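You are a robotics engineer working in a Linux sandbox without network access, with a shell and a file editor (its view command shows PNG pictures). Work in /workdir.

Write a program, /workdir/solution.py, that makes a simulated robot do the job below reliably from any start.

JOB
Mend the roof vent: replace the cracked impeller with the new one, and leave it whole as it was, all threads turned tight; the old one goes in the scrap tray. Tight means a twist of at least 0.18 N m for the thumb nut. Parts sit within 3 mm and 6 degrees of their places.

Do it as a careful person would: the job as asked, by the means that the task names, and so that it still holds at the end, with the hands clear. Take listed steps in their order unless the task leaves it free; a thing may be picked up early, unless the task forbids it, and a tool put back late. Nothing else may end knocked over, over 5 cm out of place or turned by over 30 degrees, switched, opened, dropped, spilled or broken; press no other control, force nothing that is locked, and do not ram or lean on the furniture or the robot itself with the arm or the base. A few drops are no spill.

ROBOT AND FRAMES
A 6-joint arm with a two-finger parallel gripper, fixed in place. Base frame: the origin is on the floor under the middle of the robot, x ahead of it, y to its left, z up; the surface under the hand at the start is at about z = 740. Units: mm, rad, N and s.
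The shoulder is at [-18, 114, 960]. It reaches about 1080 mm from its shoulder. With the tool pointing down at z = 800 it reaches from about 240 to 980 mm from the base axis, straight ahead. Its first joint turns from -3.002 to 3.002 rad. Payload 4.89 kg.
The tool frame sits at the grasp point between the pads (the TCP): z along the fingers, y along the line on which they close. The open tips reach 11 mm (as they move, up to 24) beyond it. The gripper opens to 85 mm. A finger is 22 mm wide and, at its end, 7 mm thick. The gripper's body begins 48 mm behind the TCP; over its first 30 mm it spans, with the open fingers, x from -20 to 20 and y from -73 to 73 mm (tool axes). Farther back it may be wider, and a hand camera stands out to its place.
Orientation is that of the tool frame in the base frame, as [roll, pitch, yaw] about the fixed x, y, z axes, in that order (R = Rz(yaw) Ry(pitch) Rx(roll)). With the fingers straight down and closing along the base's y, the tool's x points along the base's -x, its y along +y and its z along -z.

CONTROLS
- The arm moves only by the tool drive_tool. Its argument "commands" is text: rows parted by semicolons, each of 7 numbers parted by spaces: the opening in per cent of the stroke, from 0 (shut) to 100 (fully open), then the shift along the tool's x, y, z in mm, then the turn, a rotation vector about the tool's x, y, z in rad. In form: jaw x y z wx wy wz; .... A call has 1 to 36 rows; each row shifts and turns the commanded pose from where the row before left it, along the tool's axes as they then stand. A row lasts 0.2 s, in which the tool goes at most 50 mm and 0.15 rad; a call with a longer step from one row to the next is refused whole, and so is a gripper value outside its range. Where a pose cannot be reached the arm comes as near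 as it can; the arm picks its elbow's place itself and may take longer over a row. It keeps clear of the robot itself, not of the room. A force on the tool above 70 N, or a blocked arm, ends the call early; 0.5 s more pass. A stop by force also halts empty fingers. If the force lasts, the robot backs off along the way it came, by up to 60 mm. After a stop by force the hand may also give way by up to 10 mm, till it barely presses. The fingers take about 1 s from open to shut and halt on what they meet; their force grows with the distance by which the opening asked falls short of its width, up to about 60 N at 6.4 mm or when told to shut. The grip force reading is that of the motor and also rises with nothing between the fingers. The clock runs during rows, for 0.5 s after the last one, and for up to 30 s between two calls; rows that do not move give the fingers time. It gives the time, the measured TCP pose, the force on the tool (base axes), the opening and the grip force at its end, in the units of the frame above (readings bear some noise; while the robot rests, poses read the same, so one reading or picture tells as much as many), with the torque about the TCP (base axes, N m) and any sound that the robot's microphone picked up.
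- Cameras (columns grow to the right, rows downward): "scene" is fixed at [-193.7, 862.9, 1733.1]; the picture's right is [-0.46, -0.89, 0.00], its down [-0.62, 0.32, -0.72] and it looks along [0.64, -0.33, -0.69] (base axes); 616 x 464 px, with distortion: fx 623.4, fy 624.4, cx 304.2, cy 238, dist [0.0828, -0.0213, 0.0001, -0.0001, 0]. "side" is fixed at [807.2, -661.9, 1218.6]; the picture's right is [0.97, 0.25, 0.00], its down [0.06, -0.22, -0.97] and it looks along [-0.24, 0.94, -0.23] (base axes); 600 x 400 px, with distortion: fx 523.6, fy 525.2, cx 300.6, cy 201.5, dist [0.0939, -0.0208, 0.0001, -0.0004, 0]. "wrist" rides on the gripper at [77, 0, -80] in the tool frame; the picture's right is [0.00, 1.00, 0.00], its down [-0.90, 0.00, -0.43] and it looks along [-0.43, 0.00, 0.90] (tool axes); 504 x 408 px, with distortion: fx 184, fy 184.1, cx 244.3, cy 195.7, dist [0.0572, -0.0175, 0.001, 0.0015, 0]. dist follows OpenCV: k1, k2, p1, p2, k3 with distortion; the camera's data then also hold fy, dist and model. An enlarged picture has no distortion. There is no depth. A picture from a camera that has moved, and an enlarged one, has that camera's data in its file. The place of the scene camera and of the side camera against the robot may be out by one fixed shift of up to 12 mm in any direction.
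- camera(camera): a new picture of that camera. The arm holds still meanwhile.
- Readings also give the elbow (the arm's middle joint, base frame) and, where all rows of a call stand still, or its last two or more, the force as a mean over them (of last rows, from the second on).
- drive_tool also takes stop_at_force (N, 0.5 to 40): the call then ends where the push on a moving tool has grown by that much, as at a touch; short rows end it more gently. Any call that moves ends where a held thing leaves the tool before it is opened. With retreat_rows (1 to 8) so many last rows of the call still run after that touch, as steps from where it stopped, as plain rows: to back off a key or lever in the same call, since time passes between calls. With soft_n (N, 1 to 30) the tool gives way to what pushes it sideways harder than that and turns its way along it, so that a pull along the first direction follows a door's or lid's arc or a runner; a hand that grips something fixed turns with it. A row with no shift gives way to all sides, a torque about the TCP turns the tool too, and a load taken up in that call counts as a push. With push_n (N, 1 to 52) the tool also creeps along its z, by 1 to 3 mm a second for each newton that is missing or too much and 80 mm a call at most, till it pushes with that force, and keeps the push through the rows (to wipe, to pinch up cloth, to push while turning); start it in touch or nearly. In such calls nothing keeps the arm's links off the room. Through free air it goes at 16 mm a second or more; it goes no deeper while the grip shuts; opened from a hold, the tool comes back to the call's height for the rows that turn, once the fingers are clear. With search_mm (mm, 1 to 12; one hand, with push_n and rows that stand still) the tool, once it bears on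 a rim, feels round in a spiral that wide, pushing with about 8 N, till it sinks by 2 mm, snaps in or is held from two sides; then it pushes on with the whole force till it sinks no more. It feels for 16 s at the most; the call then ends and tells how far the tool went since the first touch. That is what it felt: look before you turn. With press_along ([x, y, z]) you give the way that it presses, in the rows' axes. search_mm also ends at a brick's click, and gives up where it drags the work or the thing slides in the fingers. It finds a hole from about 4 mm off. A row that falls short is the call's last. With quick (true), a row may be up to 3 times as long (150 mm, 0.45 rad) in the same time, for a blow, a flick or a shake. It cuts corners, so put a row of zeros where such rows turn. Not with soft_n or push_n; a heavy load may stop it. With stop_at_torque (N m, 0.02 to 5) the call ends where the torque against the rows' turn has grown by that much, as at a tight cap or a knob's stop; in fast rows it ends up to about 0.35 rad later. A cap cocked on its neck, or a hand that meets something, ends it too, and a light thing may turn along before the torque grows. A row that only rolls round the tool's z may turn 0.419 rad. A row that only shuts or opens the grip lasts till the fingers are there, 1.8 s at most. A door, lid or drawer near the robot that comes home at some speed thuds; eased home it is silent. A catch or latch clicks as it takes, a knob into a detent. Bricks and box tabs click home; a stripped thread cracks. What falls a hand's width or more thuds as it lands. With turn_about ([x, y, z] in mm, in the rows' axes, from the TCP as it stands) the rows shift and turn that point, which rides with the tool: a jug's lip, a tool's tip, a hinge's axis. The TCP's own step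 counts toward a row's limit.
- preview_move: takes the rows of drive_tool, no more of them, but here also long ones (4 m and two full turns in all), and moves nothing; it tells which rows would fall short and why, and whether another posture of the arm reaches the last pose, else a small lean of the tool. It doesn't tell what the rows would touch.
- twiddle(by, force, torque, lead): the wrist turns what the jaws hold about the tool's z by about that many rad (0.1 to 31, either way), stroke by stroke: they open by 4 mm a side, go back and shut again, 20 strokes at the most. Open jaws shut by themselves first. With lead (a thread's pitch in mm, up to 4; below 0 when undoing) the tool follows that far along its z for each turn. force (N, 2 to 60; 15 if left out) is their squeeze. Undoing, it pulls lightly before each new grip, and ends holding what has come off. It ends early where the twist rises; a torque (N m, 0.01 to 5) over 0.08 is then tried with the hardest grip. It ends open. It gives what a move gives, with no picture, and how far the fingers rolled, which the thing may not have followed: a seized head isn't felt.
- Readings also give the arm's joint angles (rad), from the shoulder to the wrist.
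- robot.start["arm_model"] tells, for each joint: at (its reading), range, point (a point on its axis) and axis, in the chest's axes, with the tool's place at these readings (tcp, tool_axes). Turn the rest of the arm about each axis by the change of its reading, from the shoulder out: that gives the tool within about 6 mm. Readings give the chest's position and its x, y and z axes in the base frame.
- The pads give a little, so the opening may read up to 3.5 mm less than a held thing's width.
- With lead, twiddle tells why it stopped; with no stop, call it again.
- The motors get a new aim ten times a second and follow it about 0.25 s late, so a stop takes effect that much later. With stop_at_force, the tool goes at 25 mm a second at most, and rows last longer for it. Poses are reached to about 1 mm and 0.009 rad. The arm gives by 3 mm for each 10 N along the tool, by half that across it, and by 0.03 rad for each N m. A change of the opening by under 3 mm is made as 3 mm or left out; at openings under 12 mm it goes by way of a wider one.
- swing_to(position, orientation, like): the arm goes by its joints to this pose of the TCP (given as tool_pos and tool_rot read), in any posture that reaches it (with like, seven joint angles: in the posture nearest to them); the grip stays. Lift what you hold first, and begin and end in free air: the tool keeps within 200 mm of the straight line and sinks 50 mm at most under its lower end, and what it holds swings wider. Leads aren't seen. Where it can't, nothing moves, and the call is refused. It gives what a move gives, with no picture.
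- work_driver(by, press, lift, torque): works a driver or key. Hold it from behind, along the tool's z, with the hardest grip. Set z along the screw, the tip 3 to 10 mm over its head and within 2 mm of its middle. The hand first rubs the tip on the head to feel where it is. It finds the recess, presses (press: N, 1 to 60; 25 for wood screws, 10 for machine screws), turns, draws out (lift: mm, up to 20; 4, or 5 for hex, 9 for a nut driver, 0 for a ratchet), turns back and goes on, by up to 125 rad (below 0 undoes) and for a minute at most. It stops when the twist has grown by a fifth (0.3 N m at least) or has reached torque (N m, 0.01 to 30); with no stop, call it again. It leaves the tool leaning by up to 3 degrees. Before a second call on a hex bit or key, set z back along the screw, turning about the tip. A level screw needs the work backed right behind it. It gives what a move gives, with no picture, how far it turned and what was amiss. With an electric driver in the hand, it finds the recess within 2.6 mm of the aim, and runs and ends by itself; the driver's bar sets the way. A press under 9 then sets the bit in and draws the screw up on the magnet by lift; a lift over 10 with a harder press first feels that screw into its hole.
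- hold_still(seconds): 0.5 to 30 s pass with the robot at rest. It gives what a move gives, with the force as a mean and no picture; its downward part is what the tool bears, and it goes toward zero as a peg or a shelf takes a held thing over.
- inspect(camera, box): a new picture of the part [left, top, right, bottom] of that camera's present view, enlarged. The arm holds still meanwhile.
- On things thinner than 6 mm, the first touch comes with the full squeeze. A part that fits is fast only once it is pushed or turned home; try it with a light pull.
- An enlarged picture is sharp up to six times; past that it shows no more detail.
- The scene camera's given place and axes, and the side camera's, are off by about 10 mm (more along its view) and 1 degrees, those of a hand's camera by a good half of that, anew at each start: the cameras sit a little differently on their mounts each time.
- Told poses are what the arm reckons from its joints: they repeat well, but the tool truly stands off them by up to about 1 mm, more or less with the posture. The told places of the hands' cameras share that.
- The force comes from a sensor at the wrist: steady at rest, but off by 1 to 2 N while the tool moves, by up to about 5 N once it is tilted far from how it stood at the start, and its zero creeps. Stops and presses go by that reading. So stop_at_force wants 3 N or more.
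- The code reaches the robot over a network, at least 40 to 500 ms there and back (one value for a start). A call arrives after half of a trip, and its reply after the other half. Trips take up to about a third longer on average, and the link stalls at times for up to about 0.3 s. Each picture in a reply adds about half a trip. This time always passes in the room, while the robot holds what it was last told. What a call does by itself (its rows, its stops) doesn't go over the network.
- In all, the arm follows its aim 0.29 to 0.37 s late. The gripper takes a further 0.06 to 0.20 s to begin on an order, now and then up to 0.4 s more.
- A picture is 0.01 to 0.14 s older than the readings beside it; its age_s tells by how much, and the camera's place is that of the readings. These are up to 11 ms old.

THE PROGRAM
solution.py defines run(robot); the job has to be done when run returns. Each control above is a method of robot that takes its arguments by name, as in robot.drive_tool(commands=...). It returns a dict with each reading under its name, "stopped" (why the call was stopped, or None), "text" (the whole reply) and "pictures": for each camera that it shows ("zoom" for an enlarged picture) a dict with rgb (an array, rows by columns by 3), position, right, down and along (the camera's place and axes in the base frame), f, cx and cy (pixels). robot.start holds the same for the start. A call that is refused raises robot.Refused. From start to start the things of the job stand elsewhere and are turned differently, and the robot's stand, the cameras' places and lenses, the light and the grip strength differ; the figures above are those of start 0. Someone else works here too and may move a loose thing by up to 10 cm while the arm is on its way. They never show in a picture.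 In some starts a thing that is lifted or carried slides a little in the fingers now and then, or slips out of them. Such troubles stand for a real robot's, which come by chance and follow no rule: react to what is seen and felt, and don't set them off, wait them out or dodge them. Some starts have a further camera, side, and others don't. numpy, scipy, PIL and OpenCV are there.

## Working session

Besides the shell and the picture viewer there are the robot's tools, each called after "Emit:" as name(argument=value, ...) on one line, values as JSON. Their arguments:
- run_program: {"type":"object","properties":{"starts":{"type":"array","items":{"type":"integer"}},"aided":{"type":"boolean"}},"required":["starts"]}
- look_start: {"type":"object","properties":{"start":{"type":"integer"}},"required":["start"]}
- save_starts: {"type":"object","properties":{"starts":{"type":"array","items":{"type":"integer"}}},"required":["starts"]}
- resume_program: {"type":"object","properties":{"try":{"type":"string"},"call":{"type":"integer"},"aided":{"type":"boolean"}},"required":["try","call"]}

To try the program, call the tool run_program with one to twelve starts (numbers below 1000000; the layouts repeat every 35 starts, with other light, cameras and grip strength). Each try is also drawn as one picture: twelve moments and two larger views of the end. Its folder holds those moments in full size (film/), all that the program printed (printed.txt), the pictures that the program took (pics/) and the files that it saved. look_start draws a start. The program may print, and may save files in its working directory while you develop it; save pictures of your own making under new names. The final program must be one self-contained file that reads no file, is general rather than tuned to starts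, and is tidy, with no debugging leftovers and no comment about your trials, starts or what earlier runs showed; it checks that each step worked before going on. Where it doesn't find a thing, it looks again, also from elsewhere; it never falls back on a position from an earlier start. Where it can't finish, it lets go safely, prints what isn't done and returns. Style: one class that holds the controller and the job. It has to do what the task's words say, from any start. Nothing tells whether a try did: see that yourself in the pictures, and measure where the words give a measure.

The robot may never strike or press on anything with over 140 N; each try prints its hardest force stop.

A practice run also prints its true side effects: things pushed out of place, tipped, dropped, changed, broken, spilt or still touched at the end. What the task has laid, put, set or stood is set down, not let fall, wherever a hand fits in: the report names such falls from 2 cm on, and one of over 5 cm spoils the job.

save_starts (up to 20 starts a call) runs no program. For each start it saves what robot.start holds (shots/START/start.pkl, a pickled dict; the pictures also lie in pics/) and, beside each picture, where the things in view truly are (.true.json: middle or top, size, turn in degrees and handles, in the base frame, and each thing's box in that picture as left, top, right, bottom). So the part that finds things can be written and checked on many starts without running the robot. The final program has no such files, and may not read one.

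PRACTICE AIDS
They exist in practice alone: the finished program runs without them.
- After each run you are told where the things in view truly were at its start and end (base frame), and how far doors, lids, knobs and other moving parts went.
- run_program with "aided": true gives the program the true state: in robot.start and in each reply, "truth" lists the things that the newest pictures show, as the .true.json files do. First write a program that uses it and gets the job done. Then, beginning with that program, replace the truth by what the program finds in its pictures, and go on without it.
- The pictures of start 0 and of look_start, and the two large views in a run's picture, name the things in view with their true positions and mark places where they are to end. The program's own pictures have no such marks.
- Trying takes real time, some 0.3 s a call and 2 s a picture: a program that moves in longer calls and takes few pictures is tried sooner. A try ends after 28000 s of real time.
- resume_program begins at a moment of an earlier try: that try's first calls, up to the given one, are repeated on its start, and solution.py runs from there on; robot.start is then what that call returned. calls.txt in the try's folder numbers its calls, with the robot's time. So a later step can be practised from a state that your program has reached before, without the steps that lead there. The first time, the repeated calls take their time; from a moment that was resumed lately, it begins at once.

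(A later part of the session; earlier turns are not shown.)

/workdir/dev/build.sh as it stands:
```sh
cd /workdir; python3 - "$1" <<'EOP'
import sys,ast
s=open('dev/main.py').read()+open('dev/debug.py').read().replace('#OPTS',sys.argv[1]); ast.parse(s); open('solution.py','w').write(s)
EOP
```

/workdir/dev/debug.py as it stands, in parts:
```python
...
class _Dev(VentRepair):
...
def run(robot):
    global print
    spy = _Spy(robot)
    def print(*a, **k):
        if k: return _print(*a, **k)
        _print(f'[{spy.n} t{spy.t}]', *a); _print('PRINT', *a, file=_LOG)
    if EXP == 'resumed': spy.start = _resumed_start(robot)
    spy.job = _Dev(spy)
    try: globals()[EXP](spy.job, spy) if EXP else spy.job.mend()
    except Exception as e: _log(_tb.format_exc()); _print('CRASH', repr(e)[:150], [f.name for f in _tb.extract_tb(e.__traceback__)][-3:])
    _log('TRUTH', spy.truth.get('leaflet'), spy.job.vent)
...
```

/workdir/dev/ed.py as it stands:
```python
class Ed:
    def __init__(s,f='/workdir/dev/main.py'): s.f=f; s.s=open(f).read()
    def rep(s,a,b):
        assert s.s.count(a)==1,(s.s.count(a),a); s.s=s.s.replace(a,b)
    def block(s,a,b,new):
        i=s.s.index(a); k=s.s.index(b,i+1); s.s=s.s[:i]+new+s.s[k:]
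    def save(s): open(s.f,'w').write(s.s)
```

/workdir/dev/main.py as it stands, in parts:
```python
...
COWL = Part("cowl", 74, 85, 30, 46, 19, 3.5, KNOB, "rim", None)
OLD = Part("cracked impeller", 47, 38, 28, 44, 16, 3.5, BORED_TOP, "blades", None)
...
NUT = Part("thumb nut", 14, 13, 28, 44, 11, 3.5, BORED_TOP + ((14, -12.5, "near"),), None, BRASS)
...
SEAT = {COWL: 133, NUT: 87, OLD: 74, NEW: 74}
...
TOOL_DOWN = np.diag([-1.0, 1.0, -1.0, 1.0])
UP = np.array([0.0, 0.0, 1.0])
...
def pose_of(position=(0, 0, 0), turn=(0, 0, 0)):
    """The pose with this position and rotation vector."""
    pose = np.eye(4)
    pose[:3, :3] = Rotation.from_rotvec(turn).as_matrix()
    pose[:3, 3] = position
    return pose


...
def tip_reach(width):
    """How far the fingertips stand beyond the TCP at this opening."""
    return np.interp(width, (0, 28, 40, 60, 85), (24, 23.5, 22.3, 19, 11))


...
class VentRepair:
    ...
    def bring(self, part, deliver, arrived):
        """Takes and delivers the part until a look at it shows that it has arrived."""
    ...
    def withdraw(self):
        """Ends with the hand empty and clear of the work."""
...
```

Emit:
run_program(starts=[231,232,233,234,235,236], aided=true)

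```text
start 231: the program ran to its end; ended at 280 s after 135 calls; force stops 0; side effects: none; picture: runs/047_start231/film.png
truly, at the start (base frame, mm): new impeller middle [544.0, 712.0, 759.0], turned -81.0 degrees; vent cowl middle [633.0, 541.0, 831.0], turned -45.0 degrees; cracked impeller middle [634.0, 540.0, 795.0], turned -45.0 degrees; scrap top [760.0, 400.0, 744.0], turned -45.0 degrees
truly, at the end (base frame, mm): new impeller middle [544.0, 712.0, 759.0], turned -81.0 degrees; thumb nut middle [633.0, 541.0, 821.0], turned -45.0 degrees; vent cowl middle [534.0, 304.0, 782.0], turned 100.0 degrees; cracked impeller middle [634.0, 540.0, 795.0], turned -45.0 degrees; scrap top [760.0, 400.0, 744.0], turned -45.0 degrees; scrap tray middle [760.0, 400.0, 755.0], turned -45.0 degrees; lock collar middle [827.0, 247.0, 748.0], turned -45.0 degrees
[39 t71.0] FLUNG r259/180
[79 t162.3]     True C 0
[93 t184.8] FLUNG r275/180
[133 t275.4]     True C 0

start 232: the program ran to its end; ended at 577 s after 256 calls; force stops 0; side effects: none; picture: runs/047_start232/film.png
truly, at the start (base frame, mm): new impeller middle [384.0, 648.0, 759.0], turned 76.0 degrees; vent cowl middle [597.0, 577.0, 831.0], turned -45.0 degrees; cracked impeller middle [598.0, 576.0, 795.0], turned -45.0 degrees; scrap top [725.0, 435.0, 744.0], turned -45.0 degrees
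truly, at the end (base frame, mm): new impeller middle [384.0, 648.0, 759.0], turned 76.0 degrees; thumb nut middle [597.0, 577.0, 821.0], turned -45.0 degrees; vent cowl middle [499.0, 360.0, 782.0], turned -152.0 degrees; cracked impeller middle [598.0, 576.0, 795.0], turned -45.0 degrees; scrap top [725.0, 435.0, 744.0], turned -45.0 degrees; scrap tray middle [725.0, 435.0, 755.0], turned -45.0 degrees; lock collar middle [792.0, 283.0, 748.0], turned -45.0 degrees
[40 t84.2] FLUNG r335/149
[148 t337.8]     True C 0
[162 t364.6] FLUNG r226/149
[254 t571.2]     True C 0

start 233: the program ran to its end; ended at 381 s after 177 calls; force stops 0; side effects: none; picture: runs/047_start233/film.png
truly, at the start (base frame, mm): new impeller middle [432.0, 525.0, 759.0], turned 85.0 degrees; vent cowl middle [598.0, 647.0, 831.0], turned -45.0 degrees; cracked impeller middle [598.0, 646.0, 795.0], turned -45.0 degrees; scrap top [725.0, 506.0, 744.0], turned -45.0 degrees
truly, at the end (base frame, mm): new impeller middle [432.0, 525.0, 759.0], turned 85.0 degrees; thumb nut middle [598.0, 647.0, 821.0], turned -45.0 degrees; vent cowl middle [591.0, 341.0, 782.0], turned 55.0 degrees; cracked impeller middle [598.0, 646.0, 795.0], turned -45.0 degrees; scrap top [725.0, 506.0, 744.0], turned -45.0 degrees; scrap tray middle [725.0, 506.0, 755.0], turned -45.0 degrees; lock collar middle [792.0, 354.0, 748.0], turned -45.0 degrees; leaflet middle [813.0, 790.0, 873.0], turned -39.0 degrees
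[42 t81.5] FLUNG r294/149
[86 t185.7]     True C 0
[100 t209.8] FLUNG r353/180
[175 t375.0]     True C 0

start 234: the program ran to its end; ended at 262 s after 170 calls; force stops 0; side effects: none; picture: runs/047_start234/film.png
truly, at the start (base frame, mm): new impeller middle [571.0, 699.0, 759.0], turned 153.0 degrees; vent cowl middle [704.0, 541.0, 831.0], turned -45.0 degrees; cracked impeller middle [705.0, 540.0, 795.0], turned -45.0 degrees; scrap top [831.0, 400.0, 744.0], turned -45.0 degrees
truly, at the end (base frame, mm): new impeller middle [522.0, 722.0, 759.0], turned 32.0 degrees; thumb nut middle [704.0, 541.0, 821.0], turned -45.0 degrees; vent cowl middle [617.0, 739.0, 783.0], turned 118.0 degrees; cracked impeller middle [705.0, 540.0, 795.0], turned -45.0 degrees; scrap top [831.0, 400.0, 744.0], turned -45.0 degrees; scrap tray middle [831.0, 400.0, 755.0], turned -45.0 degrees
[41 t74.5] FLUNG r51/34
[59 t103.2] FLUNG r213/149
[168 t255.2]     False C[the arm did not get to its goal]C[the arm did not get to its goal]C[the arm did not get to its goal]C[the arm did not get to its goal]C[the arm did not get to its goal]C[the arm did not get to its g 149

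start 235: the program ran to its end; ended at 322 s after 163 calls; force stops 0; side effects: none; picture: runs/047_start235/film.png
truly, at the start (base frame, mm): new impeller middle [469.0, 824.0, 759.0], turned -63.0 degrees; vent cowl middle [598.0, 647.0, 831.0], turned -45.0 degrees; cracked impeller middle [598.0, 646.0, 795.0], turned -45.0 degrees; scrap top [725.0, 506.0, 744.0], turned -45.0 degrees
truly, at the end (base frame, mm): new impeller middle [469.0, 824.0, 759.0], turned -63.0 degrees; thumb nut middle [598.0, 647.0, 821.0], turned -45.0 degrees; vent cowl middle [509.0, 418.0, 782.0], turned 125.0 degrees; cracked impeller middle [598.0, 646.0, 795.0], turned -45.0 degrees; scrap top [725.0, 506.0, 744.0], turned -45.0 degrees; scrap tray middle [725.0, 506.0, 755.0], turned -45.0 degrees; lock collar middle [792.0, 354.0, 748.0], turned -45.0 degrees; leaflet middle [791.0, 819.0, 873.0], turned -29.0 degrees
[41 t72.1] FLUNG r290/149
[108 t209.8]     True C 0
[122 t230.9] FLUNG r270/149
[161 t317.2]     True C 0

start 236: the program ran to its end; ended at 329 s after 170 calls; force stops 0; side effects: none; picture: runs/047_start236/film.png
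truly, at the start (base frame, mm): new impeller middle [526.0, 637.0, 759.0], turned 75.0 degrees; vent cowl middle [668.0, 506.0, 831.0], turned -45.0 degrees; cracked impeller middle [669.0, 505.0, 795.0], turned -45.0 degrees; scrap top [795.0, 364.0, 744.0], turned -45.0 degrees
truly, at the end (base frame, mm): new impeller middle [526.0, 637.0, 759.0], turned 75.0 degrees; thumb nut middle [668.0, 506.0, 821.0], turned -45.0 degrees; vent cowl middle [581.0, 287.0, 782.0], turned 156.0 degrees; cracked impeller middle [669.0, 505.0, 795.0], turned -45.0 degrees; scrap top [795.0, 364.0, 744.0], turned -45.0 degrees; scrap tray middle [795.0, 364.0, 755.0], turned -45.0 degrees; leaflet middle [813.0, 719.0, 873.0], turned -30.0 degrees
[40 t71.0] FLUNG r333/149
[113 t213.3]     True C 0
[127 t234.2] FLUNG r262/149
[168 t324.9]     True C 0
```

```bash
cd /workdir/runs/047_start234; awk '/==== RESCUE/{p=1} p' log.txt | cut -c1-230 | grep -a -v "> None" | head -36
```

```text
==== RESCUE 59
==== BRING cowl park call 59
60 t104.9 let_go/rise/move [600.6, 399.3, 960.0] [3.14, 0.003, -2.615] F [-0.5, 0.2, -0.3] Tz 0.0 w 59.8
61 t106.3 bring/find/jaws [600.6, 399.3, 960.0] [3.14, 0.003, -2.615] F [-0.4, 0.2, 0.0] Tz 0.0 w 46.4
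62 t107.9 scout/travel/move [546.9, 373.4, 940.2] [-3.14, -0.007, -2.711] F [0.1, 0.6, 0.3] Tz 0.0 w 46.4
64 t111.6 lookouts/travel/move [635.3, 482.9, 939.3] [3.14, -0.009, -2.628] F [-0.5, -0.5, -0.1] Tz 0.01 w 46.4
  MATCH#23 69 cowl wrist held=False guess [572.12 724.18 824.9 ] -> q 0.69 n 156 [626.32 750.69 818.23] tilt 30.5 yaw 45.3 cpu 0.9 TRUE [611.0, 733.0] 869.0 tilt 149 yaw 118.0
70 t121.6 scout/travel/move [584.4, 708.4, 939.3] [3.14, 0.0, -2.365] F [0.3, -0.2, 0.1] Tz 0.0 w 46.4
  MATCH#25 71 cowl wrist held=False guess [626.32 750.69 818.23] -> q 0.74 n 283 [627.22 747.89 819.27] tilt 30.3 yaw 45.3 cpu 1.0 TRUE [612.0, 733.0] 869.0 tilt 149 yaw 118.0
72 t126.0 descend/travel/move [575.9, 761.3, 938.8] [2.958, 0.157, -1.988] F [-0.6, 0.5, -0.6] Tz -0.02 w 46.4
73 t127.4 travel/move/rest [575.9, 761.3, 938.8] [2.958, 0.157, -1.988] F [-0.6, 0.5, -0.4] Tz -0.02 w 46.4
74 t128.8 descend/travel/move [575.0, 761.3, 939.9] [2.959, 0.157, -1.979] F [-0.7, 0.0, -0.3] Tz -0.02 w 46.4
75 t131.4 scout/descend/feel [574.5, 761.1, 897.4] [2.959, 0.157, -1.979] F [-0.9, 0.2, 0.3] Tz -0.01 w 46.4
76 t133.2 examine/travel/move [574.0, 761.5, 897.0] [2.951, 0.124, -1.98] F [-0.4, -0.5, 0.4] Tz -0.01 w 46.4
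  MATCH#27 77 cowl wrist held=False guess [627.22 747.89 819.27] -> q 0.66 n 307 [627.38 748.57 819.42] tilt 30.2 yaw 45.3 cpu 1.0 TRUE [612.0, 733.0] 869.0 tilt 149 yaw 118.0
  TAKE cowl  [627.38 748.57 819.42] tilt 30.2 yaw 0.1
78 t136.3 take/grasp/move [581.1, 768.3, 893.7] [2.951, 0.124, -1.98] F [-0.9, 0.0, -1.1] Tz -0.02 w 46.4 out of reach, approached as far as the arm can: row 1 (row 1: joint 3 at it
79 t137.7 grasp/move/rest [581.2, 768.2, 893.9] [2.951, 0.124, -1.98] F [-0.9, 0.2, -0.9] Tz -0.02 w 46.4
80 t138.7 take/grasp/move [581.1, 768.2, 892.9] [2.951, 0.124, -1.98] F [-0.6, -0.1, -0.8] Tz -0.02 w 46.4 out of reach, approached as far as the arm can: row 1 (row 1: joint 3 at it
81 t140.1 grasp/move/rest [581.1, 768.2, 892.9] [2.951, 0.124, -1.98] F [-0.6, -0.1, -0.6] Tz -0.02 w 46.4
82 t141.2 take/grasp/move [581.1, 768.9, 892.9] [2.951, 0.124, -1.98] F [-0.6, 0.3, -0.7] Tz 0.0 w 46.4 out of reach, approached as far as the arm can: row 1 (row 1: joint 3 at it
83 t142.6 grasp/move/rest [581.2, 768.8, 893.0] [2.951, 0.126, -1.981] F [-0.8, 0.2, -0.6] Tz -0.01 w 46.4
PRINT Setback: the arm did not get to its goal
84 t144.0 let_go/rise/move [581.5, 768.4, 892.8] [2.958, 0.16, -1.979] F [-0.5, -0.3, 0.1] Tz -0.03 w 46.4
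85 t145.0 bring/find/jaws [581.5, 768.4, 892.9] [2.958, 0.16, -1.979] F [-0.4, -0.5, 0.1] Tz -0.02 w 46.4
86 t146.7 examine/travel/move [575.3, 761.5, 897.3] [2.951, 0.147, -1.983] F [-1.1, -0.3, 0.0] Tz -0.04 w 46.4
  MATCH#29 87 cowl wrist held=False guess [627.38 748.57 819.42] -> q 0.67 n 317 [627.81 749.04 819.13] tilt 30.2 yaw 45.3 cpu 1.0 TRUE [613.0, 734.0] 869.0 tilt 149 yaw 118.0
PRINT Taking the cowl again
  TAKE cowl  [627.81 749.04 819.13] tilt 30.2 yaw 0.1
88 t149.9 take/grasp/move [581.7, 769.7, 892.8] [2.95, 0.127, -1.983] F [-1.1, -0.3, -0.2] Tz -0.02 w 46.4 out of reach, approached as far as the arm can: row 1 (row 1: joint 3 at it
89 t151.3 grasp/move/rest [582.0, 769.2, 893.6] [2.95, 0.127, -1.983] F [-0.6, -0.1, 0.4] Tz -0.02 w 46.4
90 t152.3 take/grasp/move [582.0, 769.4, 892.6] [2.95, 0.127, -1.983] F [-0.8, -0.1, -0.1] Tz -0.02 w 46.4 out of reach, approached as far as the arm can: row 1 (row 1: joint 3 at it
91 t153.7 grasp/move/rest [582.0, 769.4, 892.6] [2.95, 0.127, -1.983] F [-0.8, 0.1, -0.2] Tz -0.01 w 46.4
92 t154.8 take/grasp/move [582.8, 770.2, 892.2] [2.952, 0.131, -1.984] F [-1.1, -0.4, -0.4] Tz -0.05 w 46.4 out of reach, approached as far as the arm can: row 1 (row 1: joint 3 at it
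93 t156.2 grasp/move/rest [582.7, 770.0, 892.1] [2.951, 0.129, -1.983] F [-0.7, -0.5, -0.2] Tz -0.04 w 46.4
PRINT Setback: the arm did not get to its goal
```

View /workdir/runs/047_start234/film.png

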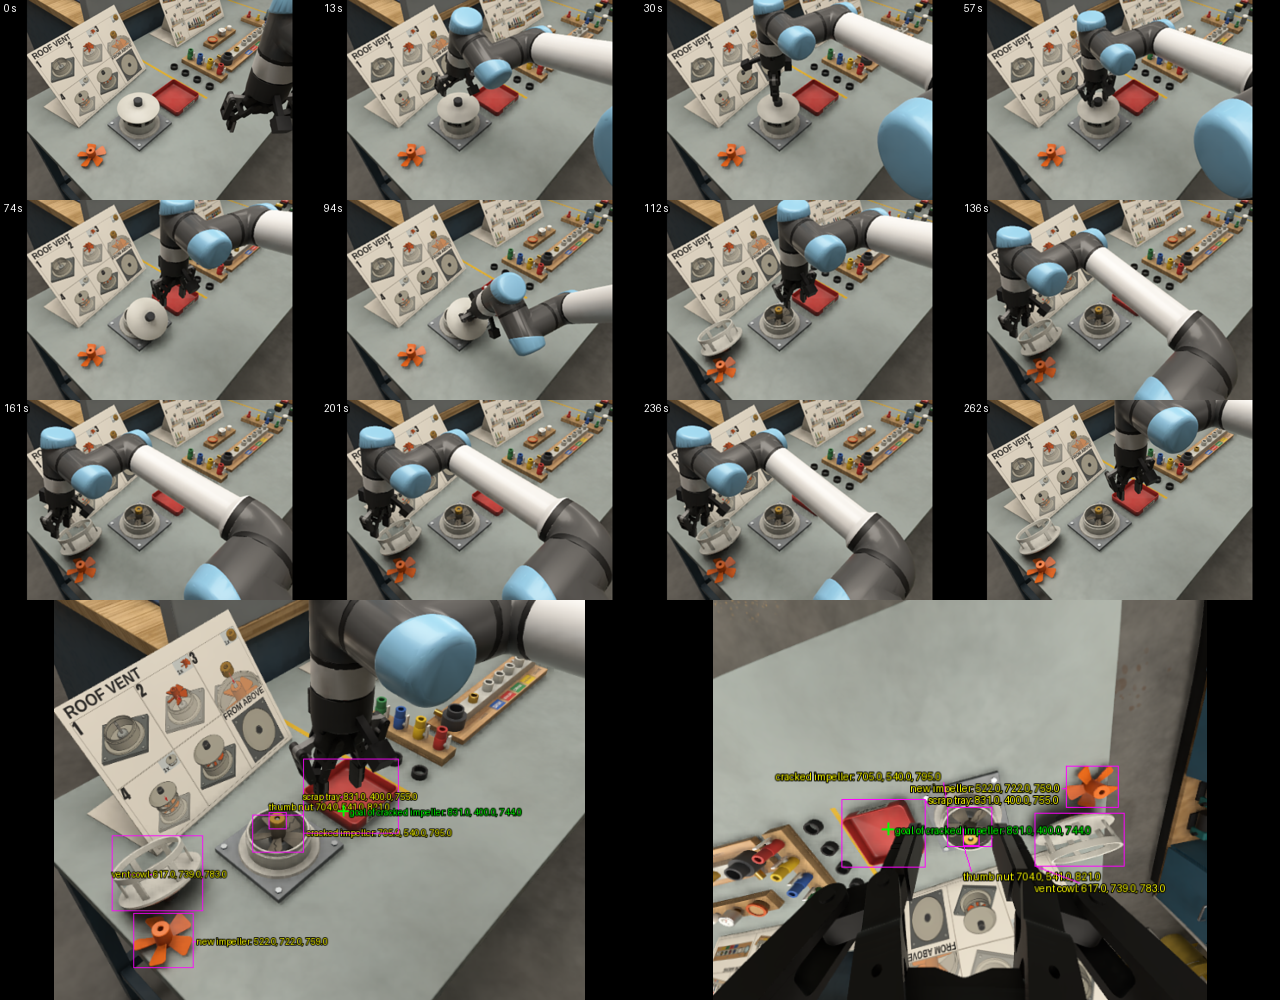

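```bash
cd /workdir/dev; python3 - <<'EOP'
from ed import Ed
e=Ed()
e.rep("        tilt *= norm(tilt) > 0.07\n","        shortfalls = np.linspace(0, 1, 5) if norm(tilt) > 0.07 else [1]  # tilt not followed\n")
e.rep("        shortfalls = [0]  # the share of the part's tilt that the tool does not follow\n","")
e.rep("            shortfalls = np.linspace(0, 1, 5)\n","")
e.rep("(2, 20, 0.4, 8)","(2, 20, 0.4, 30 * norm(tilt))")
e.save()
EOP
sed -n '/def stance/,/def hover/p' main.py; sed -n '57,62p' ../runs/047_start234/calls.txt; grep -a ADJUST ../runs/047_start234/log.txt
cat >> debug.py <<'EOP'
def resumed_cowl(j, spy):
    j.vent = np.array(VENT); j.bench = VENT[2]; j.mount = pose_of(MOUNT[0], np.radians(MOUNT[1])); j.opening = j.width / .85
    j.where = {p: pose_of(j.vent + SEAT[p] * UP) for p in (COWL, NUT, OLD)}; j.fallen.add(COWL); j.where[COWL] = pose_of((*AT, j.bench + 85))
    j.bring(COWL, j.park, j.parked); print('parked', ''.join(j.story)); j.withdraw()
EOP
sed -i "s/if EXP == 'resumed': spy.start/if EXP and EXP.startswith('resumed'): spy.start/" debug.py
```

```text
    def stance(self, part, pose):
        """The tool pose that grips the part at this pose, in reach and clear of its neighbours."""
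        shape, facing = self.shape[part], self.facing(pose[:3, 3])
        tilt, yaw = tilt_and_yaw(pose)
        shortfalls = np.linspace(0, 1, 5) if norm(tilt) > 0.07 else [1]  # tilt not followed
        rise = max(self.bench + SEAT[NUT] + HEADROOM + part.height - pose[2, 3], 45)
        hand = hand_points(shape.gape)
        rolls, leans = np.linspace(-2.4, 2.4, 33), np.arange(0, 0.62, 0.05)
        if not shape.rings:
            rolls = wrap(yaw - facing + np.array([0, np.pi]))
            rolls, leans = rolls[abs(rolls) < SWING], np.linspace(-0.4, 0.4, 9)

        def awkwardness(choice):
            return np.abs(choice) @ (2, 20, 0.4, 30 * norm(tilt))

        best, best_merit, inside = None, -np.inf, self.off_axis(pose) < HOUSING_BORE
        for choice in sorted(product(rolls, leans, (0, -5, 5), shortfalls), key=awkwardness):
            if ROOM - awkwardness(choice) <= best_merit:
                break
            roll, lean, aside, shortfall = choice
            bite = shape.bite - 11 * abs(np.sin(lean))
            tool = (pose_of(pose[:3, 3], (1 - shortfall) * tilt)
                    @ pose_of(-bite / 2 * UP, (facing + roll) * UP)
                    @ pose_of((aside, shape.offset, 0), (0, -lean, 0))
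                    @ pose_of((tip_reach(shape.waist) - bite / 2) * UP) @ TOOL_DOWN)
            excess = max(self.stretch(pose_of(shift) @ tool)
                         for shift in (0 * UP, 45 * pose[:3, 2], rise * UP)) - MAX_STRETCH
            room = ROOM if inside else self.clearance(part, apply(tool, hand))
            merit = (min(room, ROOM) + 2 * min(room - 3, 0) - 10 * max(excess, 0)
                     - awkwardness(choice))
            if merit > best_merit:
                best, best_merit = tool, merit
        return best

    def hover(self, part, pose):
57 101.7 s hold_still
58 103.2 s drive_tool
59 103.4 s camera
60 104.9 s drive_tool
61 106.3 s drive_tool
62 107.9 s drive_tool
  ADJUST [704.11 540.17 873.11] [-2.83 -1.74  5.42] [ 0.11 -0.2  -0.03]
  ADJUST [704.12 540.18 872.9 ] [-2.83 -1.87  5.6 ] [ 0.1  -0.2  -0.03]
```

```bash
cd /workdir/dev; python3 - <<'EOP'
from ed import Ed
e=Ed()
e.block("""            tool = (pose_of(pose[:3, 3], (1 - shortfall) * tilt)""","""            excess = max(""","""            pads = (pose_of(pose[:3, 3], tilt) @ pose_of(-bite / 2 * UP, (facing + roll) * UP)
                    @ pose_of((aside, shape.offset, 0), (0, -lean, 0)))
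            pads[:, :3] = pose_of(turn=-shortfall * tilt) @ pads[:, :3]
            tool = pads @ pose_of((tip_reach(shape.waist) - bite / 2) * UP) @ TOOL_DOWN
""")
e.rep("""        shortfalls = np.linspace(0, 1, 5) if norm(tilt) > 0.07 else [1]  # tilt not followed
""","""        # The tool follows the part's tilt if it is a clear one, but may fall short by a share.
        shortfalls = np.linspace(0, 1, 5) if norm(tilt) > 0.07 else [1]
""")
e.save()
EOP
sh build.sh "EXP='resumed_cowl';VENT=(704.12,540.18,739.9);MOUNT=((-2.83,-1.87,5.6),(0.1,-0.2,-0.03));AT=(600,400)"
```

```text
(no output)
```

Emit:
resume_program(try="047_start234", call=60, aided=true)

```text
start 234: the program ran to its end; ended at 208 s after 47 calls; force stops 0; side effects: none; picture: runs/048_start234/film.png
truly, at the start (base frame, mm): new impeller middle [571.0, 699.0, 759.0], turned 153.0 degrees; vent cowl middle [704.0, 541.0, 831.0], turned -45.0 degrees; cracked impeller middle [705.0, 540.0, 795.0], turned -45.0 degrees; scrap top [831.0, 400.0, 744.0], turned -45.0 degrees
truly, at the end (base frame, mm): new impeller middle [522.0, 722.0, 759.0], turned 32.0 degrees; thumb nut middle [704.0, 541.0, 821.0], turned -45.0 degrees; vent cowl middle [456.0, 533.0, 782.0], turned 49.0 degrees; cracked impeller middle [705.0, 540.0, 795.0], turned -45.0 degrees; scrap top [831.0, 400.0, 744.0], turned -45.0 degrees; scrap tray middle [831.0, 400.0, 755.0], turned -45.0 degrees
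[43 t203.6] parked C
```

```bash
cd /workdir/dev; cp main.py main_v9.py; awk 'length>100 {print FILENAME": "FNR": "$0}' main.py; sh build.sh ""
```

```text
(no output)
```

Emit:
run_program(starts=[237,238,239,240,241,242,243,244,245,246,247,248])

```text
start 237: the program ran to its end; ended at 612 s after 296 calls; force stops 0; side effects: none; picture: runs/049_start237/film.png
truly, at the start (base frame, mm): new impeller middle [521.0, 760.0, 759.0], turned 81.0 degrees; vent cowl middle [668.0, 647.0, 831.0], turned -45.0 degrees; cracked impeller middle [669.0, 646.0, 795.0], turned -45.0 degrees; scrap top [795.0, 506.0, 744.0], turned -45.0 degrees
truly, at the end (base frame, mm): new impeller middle [668.0, 648.0, 795.0], turned 99.0 degrees; vent cowl middle [668.0, 647.0, 831.0], turned -45.0 degrees; cracked impeller middle [797.0, 502.0, 763.0], turned -56.0 degrees; scrap top [795.0, 506.0, 744.0], turned -45.0 degrees; scrap tray middle [795.0, 506.0, 755.0], turned -45.0 degrees; leaflet middle [853.0, 808.0, 873.0], turned -37.0 degrees; lock collar middle [863.0, 354.0, 748.0], turned -45.0 degrees
[294 t606.9] The vent is mended.

start 238: the program ran to its end; ended at 567 s after 282 calls; force stops 0; side effects: none; picture: runs/049_start238/film.png
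truly, at the start (base frame, mm): new impeller middle [604.0, 624.0, 759.0], turned -9.0 degrees; vent cowl middle [704.0, 541.0, 831.0], turned -45.0 degrees; cracked impeller middle [705.0, 540.0, 795.0], turned -45.0 degrees; scrap top [831.0, 400.0, 744.0], turned -45.0 degrees
truly, at the end (base frame, mm): new impeller middle [705.0, 540.0, 795.0], turned -45.0 degrees; vent cowl middle [704.0, 541.0, 831.0], turned -45.0 degrees; cracked impeller middle [833.0, 396.0, 763.0], turned -57.0 degrees; scrap top [831.0, 400.0, 744.0], turned -45.0 degrees; scrap tray middle [831.0, 400.0, 755.0], turned -45.0 degrees; leaflet middle [897.0, 716.0, 873.0], turned -46.0 degrees
[280 t562.0] The vent is mended.

start 239: the program ran to its end; ended at 605 s after 331 calls; force stops 0; side effects: none; picture: runs/049_start239/film.png
truly, at the start (base frame, mm): new impeller middle [376.0, 518.0, 759.0], turned -133.0 degrees; vent cowl middle [562.0, 541.0, 831.0], turned -45.0 degrees; cracked impeller middle [563.0, 540.0, 795.0], turned -45.0 degrees; scrap top [689.0, 400.0, 744.0], turned -45.0 degrees
truly, at the end (base frame, mm): new impeller middle [561.0, 540.0, 795.0], turned -117.0 degrees; vent cowl middle [562.0, 541.0, 831.0], turned -45.0 degrees; cracked impeller middle [692.0, 397.0, 763.0], turned -59.0 degrees; scrap top [689.0, 400.0, 744.0], turned -45.0 degrees; scrap tray middle [689.0, 400.0, 755.0], turned -45.0 degrees; lock collar middle [757.0, 248.0, 748.0], turned -45.0 degrees
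[193 t338.1] Setback: the fingers missed the thumb nut
[210 t372.0] Taking the thumb nut again
[215 t382.2] Setback: the thumb nut slipped out of the fingers
[231 t404.9] Taking the thumb nut again
[329 t601.3] The vent is mended.

start 240: the program ran to its end; ended at 558 s after 291 calls; force stops 0; side effects: none; picture: runs/049_start240/film.png
truly, at the start (base frame, mm): new impeller middle [418.0, 589.0, 759.0], turned 79.0 degrees; vent cowl middle [633.0, 541.0, 831.0], turned -45.0 degrees; cracked impeller middle [634.0, 540.0, 795.0], turned -45.0 degrees; scrap top [760.0, 400.0, 744.0], turned -45.0 degrees
truly, at the end (base frame, mm): new impeller middle [633.0, 542.0, 795.0], turned 98.0 degrees; vent cowl middle [633.0, 541.0, 831.0], turned -45.0 degrees; cracked impeller middle [762.0, 396.0, 763.0], turned -58.0 degrees; scrap top [760.0, 400.0, 744.0], turned -45.0 degrees; scrap tray middle [760.0, 400.0, 755.0], turned -45.0 degrees; leaflet middle [856.0, 652.0, 873.0], turned -32.0 degrees
[289 t553.8] The vent is mended.

start 241: the program ran to its end; ended at 803 s after 362 calls; force stops 0; side effects: none; picture: runs/049_start241/film.png
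truly, at the start (base frame, mm): new impeller middle [410.0, 533.0, 759.0], turned -128.0 degrees; vent cowl middle [562.0, 612.0, 831.0], turned -45.0 degrees; cracked impeller middle [563.0, 611.0, 795.0], turned -45.0 degrees; scrap top [689.0, 471.0, 744.0], turned -45.0 degrees
truly, at the end (base frame, mm): new impeller middle [562.0, 610.0, 795.0], turned -118.0 degrees; vent cowl middle [562.0, 612.0, 831.0], turned 41.0 degrees; cracked impeller middle [692.0, 467.0, 763.0], turned -55.0 degrees; scrap top [689.0, 471.0, 744.0], turned -45.0 degrees; scrap tray middle [689.0, 471.0, 755.0], turned -45.0 degrees; lock collar middle [756.0, 318.0, 748.0], turned -45.0 degrees
[35 t74.1] Setback: the cowl slipped out of the fingers
[75 t155.7] Taking the cowl again
[230 t491.6] Setback: the new impeller slipped out of the fingers
[238 t506.9] Taking the new impeller again
[360 t798.1] The vent is mended.

start 242: the program ran to its end; ended at 578 s after 285 calls; force stops 0; side effects: none; picture: runs/049_start242/film.png
truly, at the start (base frame, mm): new impeller middle [467.0, 646.0, 759.0], turned 117.0 degrees; vent cowl middle [668.0, 576.0, 831.0], turned -45.0 degrees; cracked impeller middle [669.0, 575.0, 795.0], turned -45.0 degrees; scrap top [795.0, 435.0, 744.0], turned -45.0 degrees
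truly, at the end (base frame, mm): new impeller middle [668.0, 578.0, 795.0], turned 100.0 degrees; vent cowl middle [668.0, 576.0, 831.0], turned -45.0 degrees; cracked impeller middle [798.0, 432.0, 763.0], turned -58.0 degrees; scrap top [795.0, 435.0, 744.0], turned -45.0 degrees; scrap tray middle [795.0, 435.0, 755.0], turned -45.0 degrees; lock collar middle [863.0, 283.0, 748.0], turned -45.0 degrees
[283 t573.4] The vent is mended.

start 243: the program ran to its end; ended at 584 s after 290 calls; force stops 0; side effects: none; picture: runs/049_start243/film.png
truly, at the start (base frame, mm): new impeller middle [437.0, 734.0, 759.0], turned 28.0 degrees; vent cowl middle [597.0, 647.0, 831.0], turned -45.0 degrees; cracked impeller middle [598.0, 646.0, 795.0], turned -45.0 degrees; scrap top [725.0, 506.0, 744.0], turned -45.0 degrees
truly, at the end (base frame, mm): new impeller middle [599.0, 648.0, 795.0], turned 26.0 degrees; vent cowl middle [597.0, 647.0, 831.0], turned -45.0 degrees; cracked impeller middle [727.0, 502.0, 763.0], turned -58.0 degrees; scrap top [725.0, 506.0, 744.0], turned -45.0 degrees; scrap tray middle [725.0, 506.0, 755.0], turned -45.0 degrees; lock collar middle [792.0, 354.0, 748.0], turned -45.0 degrees; leaflet middle [795.0, 810.0, 873.0], turned -28.0 degrees
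[288 t579.8] The vent is mended.

start 244: the program ran to its end; ended at 622 s after 299 calls; force stops 0; side effects: none; picture: runs/049_start244/film.png
truly, at the start (base frame, mm): new impeller middle [488.0, 707.0, 759.0], turned 69.0 degrees; vent cowl middle [597.0, 577.0, 831.0], turned -45.0 degrees; cracked impeller middle [598.0, 576.0, 795.0], turned -45.0 degrees; scrap top [725.0, 435.0, 744.0], turned -45.0 degrees
truly, at the end (base frame, mm): new impeller middle [599.0, 577.0, 795.0], turned 27.0 degrees; vent cowl middle [597.0, 577.0, 831.0], turned -45.0 degrees; cracked impeller middle [727.0, 432.0, 763.0], turned -58.0 degrees; scrap top [725.0, 435.0, 744.0], turned -45.0 degrees; scrap tray middle [725.0, 435.0, 755.0], turned -45.0 degrees; leaflet middle [705.0, 767.0, 873.0], turned -40.0 degrees; lock collar middle [792.0, 283.0, 748.0], turned -45.0 degrees
[172 t342.7] Setback: the new impeller slipped out of the fingers
[180 t358.0] Taking the new impeller again
[297 t617.1] The vent is mended.

start 245: the program ran to its end; ended at 539 s after 301 calls; force stops 0; side effects: none; picture: runs/049_start245/film.png
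truly, at the start (base frame, mm): new impeller middle [462.0, 475.0, 759.0], turned -95.0 degrees; vent cowl middle [598.0, 576.0, 831.0], turned -45.0 degrees; cracked impeller middle [598.0, 575.0, 795.0], turned -45.0 degrees; scrap top [725.0, 435.0, 744.0], turned -45.0 degrees
truly, at the end (base frame, mm): new impeller middle [597.0, 575.0, 795.0], turned -117.0 degrees; vent cowl middle [598.0, 576.0, 831.0], turned -45.0 degrees; cracked impeller middle [727.0, 432.0, 763.0], turned -58.0 degrees; scrap top [725.0, 435.0, 744.0], turned -45.0 degrees; scrap tray middle [725.0, 435.0, 755.0], turned -45.0 degrees; leaflet middle [789.0, 722.0, 873.0], turned -51.0 degrees; lock collar middle [792.0, 283.0, 748.0], turned -45.0 degrees
[299 t535.2] The vent is mended.

start 246: the program ran to its end; ended at 603 s after 288 calls; force stops 0; side effects: none; picture: runs/049_start246/film.png
truly, at the start (base frame, mm): new impeller middle [357.0, 739.0, 759.0], turned -54.0 degrees; vent cowl middle [491.0, 612.0, 831.0], turned -45.0 degrees; cracked impeller middle [492.0, 611.0, 795.0], turned -45.0 degrees; scrap top [619.0, 470.0, 744.0], turned -45.0 degrees; lock collar middle [686.0, 318.0, 748.0], turned -45.0 degrees; red valve middle [745.0, 264.0, 779.0], turned -45.0 degrees
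truly, at the end (base frame, mm): new impeller middle [492.0, 611.0, 795.0], turned -45.0 degrees; vent cowl middle [491.0, 612.0, 831.0], turned -45.0 degrees; cracked impeller middle [620.0, 467.0, 763.0], turned -60.0 degrees; scrap top [619.0, 470.0, 744.0], turned -45.0 degrees; scrap tray middle [619.0, 470.0, 755.0], turned -45.0 degrees; lock collar middle [686.0, 318.0, 748.0], turned -45.0 degrees; lock collar middle [733.0, 365.0, 748.0], turned -45.0 degrees; leaflet middle [626.0, 832.0, 873.0], turned -47.0 degrees
[286 t597.9] The vent is mended.

start 247: the program ran to its end; ended at 580 s after 302 calls; force stops 0; side effects: none; picture: runs/049_start247/film.png
truly, at the start (base frame, mm): new impeller middle [538.0, 726.0, 759.0], turned 45.0 degrees; vent cowl middle [704.0, 612.0, 831.0], turned -45.0 degrees; cracked impeller middle [705.0, 611.0, 795.0], turned -45.0 degrees; scrap top [831.0, 470.0, 744.0], turned -45.0 degrees
truly, at the end (base frame, mm): new impeller middle [705.0, 612.0, 795.0], turned 27.0 degrees; vent cowl middle [704.0, 612.0, 831.0], turned -45.0 degrees; cracked impeller middle [833.0, 466.0, 763.0], turned -57.0 degrees; scrap top [831.0, 470.0, 744.0], turned -45.0 degrees; scrap tray middle [831.0, 470.0, 755.0], turned -45.0 degrees; leaflet middle [930.0, 728.0, 873.0], turned -50.0 degrees; lock collar middle [898.0, 318.0, 748.0], turned -45.0 degrees
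[300 t576.2] The vent is mended.

start 248: the program ran to its end; ended at 577 s after 298 calls; force stops 0; side effects: none; picture: runs/049_start248/film.png
truly, at the start (base frame, mm): new impeller middle [410.0, 746.0, 759.0], turned 128.0 degrees; vent cowl middle [562.0, 683.0, 831.0], turned -45.0 degrees; cracked impeller middle [563.0, 682.0, 795.0], turned -45.0 degrees; scrap top [689.0, 541.0, 744.0], turned -45.0 degrees
truly, at the end (base frame, mm): new impeller middle [562.0, 684.0, 795.0], turned 99.0 degrees; vent cowl middle [562.0, 683.0, 831.0], turned -45.0 degrees; cracked impeller middle [691.0, 537.0, 763.0], turned -58.0 degrees; scrap top [689.0, 541.0, 744.0], turned -45.0 degrees; scrap tray middle [689.0, 541.0, 755.0], turned -45.0 degrees; lock collar middle [756.0, 389.0, 748.0], turned -45.0 degrees; leaflet middle [761.0, 849.0, 873.0], turned -30.0 degrees; lock collar middle [803.0, 436.0, 748.0], turned -45.0 degrees
[192 t356.2] Setback: the thumb nut slipped out of the fingers
[202 t374.3] Taking the thumb nut again
[296 t573.2] The vent is mended.
```

```bash
cd /workdir/runs/049_start241; awk '/the cowl slipped/{p=1} /==== BRING thumb/{p=0} p' log.txt | cut -c1-170 | grep -a -v "> None" | head -50
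```

```text
PRINT Setback: the cowl slipped out of the fingers
36 t75.7 let_go/rise/move [510.6, 437.7, 931.1] [3.138, 0.003, -2.428] F [0.3, 0.3, -0.2] Tz -0.01 w 0.0
37 t77.7 bring/find/jaws [510.6, 437.7, 931.1] [3.138, 0.003, -2.428] F [0.5, 0.1, -0.3] Tz -0.01 w 45.9
38 t79.5 scout/travel/move [460.5, 406.6, 940.2] [3.142, 0.002, -2.588] F [0.4, -0.5, -0.1] Tz -0.01 w 45.9
40 t83.5 lookouts/travel/move [504.9, 542.9, 940.6] [3.14, -0.002, -2.45] F [0.0, -0.1, -0.5] Tz -0.02 w 45.9
46 t94.0 lookouts/travel/move [461.5, 694.8, 940.5] [3.14, 0.0, -2.267] F [0.8, -0.2, -0.1] Tz -0.03 w 45.9
53 t107.5 lookouts/travel/move [663.1, 530.0, 941.1] [-3.14, 0.0, -2.585] F [0.0, 0.0, 0.0] Tz -0.02 w 45.9
60 t124.7 lookouts/travel/move [555.4, 604.8, 940.8] [-3.14, -0.002, 0.269] F [0.0, -0.3, -0.3] Tz 0.0 w 45.9
67 t140.8 lookouts/travel/move [306.8, 536.7, 940.5] [-3.142, 0.002, -2.225] F [0.4, 0.0, -0.2] Tz -0.01 w 45.9
  MATCH#52 69 cowl wrist held=False guess [370.03 376.39 825.5 ] -> q 0.82 n 313 [359.48 358.9  820.2 ] tilt 30.5 yaw -168.2 cpu 1.0 None
70 t146.0 scout/travel/move [309.0, 325.5, 940.9] [-3.14, 0.003, -2.557] F [0.4, 0.1, 0.0] Tz 0.0 w 45.9
  MATCH#54 71 cowl wrist held=False guess [359.48 358.9  820.2 ] -> q 0.82 n 253 [359.87 359.11 820.29] tilt 30.7 yaw -168.3 cpu 0.8 None
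72 t150.2 descend/travel/move [322.7, 406.8, 941.1] [-2.951, 0.508, -2.508] F [0.6, -1.0, -0.2] Tz 0.1 w 45.9
73 t154.1 scout/descend/feel [323.3, 406.8, 866.8] [-2.951, 0.508, -2.508] F [0.6, -0.8, 0.4] Tz 0.11 w 45.9
74 t155.7 examine/travel/move [323.3, 406.8, 866.8] [-2.951, 0.508, -2.508] F [0.5, -0.6, 0.4] Tz 0.09 w 45.9
  MATCH#56 75 cowl wrist held=False guess [359.87 359.11 820.29] -> q 0.79 n 295 [359.87 358.98 819.89] tilt 30.7 yaw -158.5 cpu 1.0 None
PRINT Taking the cowl again
  TAKE cowl  [359.87 358.98 819.89] tilt 30.7 yaw -0.0
76 t159.2 take/grasp/move [301.3, 400.5, 860.8] [-2.951, 0.508, -2.508] F [0.7, -0.6, -0.3] Tz 0.09 w 45.9
77 t163.4 take/grasp/feel [322.7, 406.5, 822.1] [-2.951, 0.508, -2.508] F [0.1, -0.9, 0.1] Tz 0.1 w 45.9
78 t165.4 grasp/close_on/jaws [323.0, 406.2, 822.6] [-2.953, 0.509, -2.508] F [1.1, -0.6, 2.4] Tz 0.1 w 3.7
  MATCH#57 79 cowl wrist held=True guess [359.87 358.98 819.89] -> q 0.80 n 192 [355.45 356.94 819.74] tilt 30.7 yaw -159.0 cpu 0.6 None
  GRIP cowl True pos [  4.03 -57.67  12.06] change [ 4.24  0.54 -2.33] rot [ 1.67  0.59 -0.01]
80 t171.6 turn_over/travel/move [496.1, 430.3, 850.8] [3.012, -0.506, -2.767] F [0.3, 0.8, -1.7] Tz 0.01 w 3.7
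81 t175.3 turn_over/lay_down/feel [496.0, 430.1, 835.8] [3.014, -0.508, -2.767] F [0.3, 0.6, -0.9] Tz -0.02 w 3.3 stopped in row 14: the force on the tool changed by as m
82 t176.9 lay_down/release/jaws [496.0, 430.2, 835.9] [3.014, -0.508, -2.767] F [0.3, 0.5, -0.5] Tz -0.02 w 18.1
83 t178.7 turn_over/lay_down/move [516.3, 432.2, 870.2] [3.014, -0.508, -2.767] F [0.6, 0.6, -0.8] Tz -0.03 w 18.1
84 t180.7 bring/turn_over/jaws [516.3, 432.2, 870.1] [3.014, -0.508, -2.767] F [-0.1, 0.4, -1.1] Tz -0.03 w 75.8
85 t188.9 bring/turn_over/move [392.8, 352.7, 854.9] [-2.103, 0.004, -1.388] F [0.4, -1.4, 0.0] Tz 0.25 w 75.8
86 t190.3 bring/turn_over/move [392.8, 352.6, 855.2] [-2.103, 0.004, -1.388] F [0.3, -1.5, -0.1] Tz 0.27 w 75.8
87 t194.3 bring/turn_over/feel [431.1, 360.1, 832.1] [-2.103, 0.004, -1.389] F [0.6, -1.2, 0.0] Tz 0.23 w 75.8
88 t196.7 turn_over/close_on/jaws [430.9, 360.2, 832.2] [-2.101, 0.004, -1.387] F [0.1, -1.6, 0.0] Tz 0.28 w 58.5
89 t205.0 bring/turn_over/move [431.2, 360.0, 847.3] [2.103, 0.003, 1.754] F [0.3, -1.3, -1.4] Tz 0.24 w 58.5
90 t206.2 bring/turn_over/move [431.2, 360.0, 846.9] [2.103, 0.005, 1.752] F [0.4, -1.6, -1.7] Tz 0.27 w 58.5
91 t210.1 turn_over/lay_down/feel [430.7, 360.3, 830.7] [2.096, 0.005, 1.75] F [0.6, -1.5, -0.2] Tz 0.22 w 58.5 stopped in row 15: the force on the tool changed by as muc
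92 t211.5 lay_down/release/jaws [431.1, 359.6, 830.1] [2.103, -0.002, 1.758] F [0.3, -1.5, -0.6] Tz 0.25 w 69.6
93 t213.3 turn_over/lay_down/move [397.1, 353.9, 850.8] [2.103, -0.002, 1.758] F [0.4, -1.7, 0.0] Tz 0.25 w 69.6
94 t214.9 let_go/rise/move [397.3, 353.8, 864.3] [2.103, -0.002, 1.758] F [0.6, -2.2, -0.5] Tz 0.31 w 69.6
95 t216.5 bring/find/jaws [397.3, 353.8, 864.2] [2.103, -0.002, 1.758] F [0.5, -1.5, -0.4] Tz 0.24 w 46.2
96 t223.3 scout/travel/move [421.5, 340.5, 940.4] [3.142, -0.002, -2.656] F [0.0, 0.3, 0.0] Tz -0.03 w 46.2
  MATCH#58 97 cowl wrist held=False guess [474.03 368.39 825.5 ] -> q 0.98 n 170 [490.68 371.81 825.48] tilt 0.2 yaw 10.5 cpu 0.2 None
98 t226.1 descend/travel/move [490.7, 371.3, 940.0] [-3.141, 0.0, -2.665] F [0.2, 0.1, 0.1] Tz -0.02 w 46.2
99 t229.9 scout/descend/feel [490.7, 372.2, 874.7] [-3.141, 0.0, -2.665] F [-0.7, -0.1, 0.4] Tz 0.0 w 46.2
100 t231.5 examine/travel/move [490.7, 372.1, 874.8] [-3.141, 0.0, -2.665] F [0.0, 0.3, -0.1] Tz 0.0 w 46.2
  MATCH#59 101 cowl wrist held=False guess [490.68 371.81 825.48] -> q 0.96 n 178 [490.7  371.96 825.48] tilt 0.1 yaw 10.5 cpu 0.2 None
```

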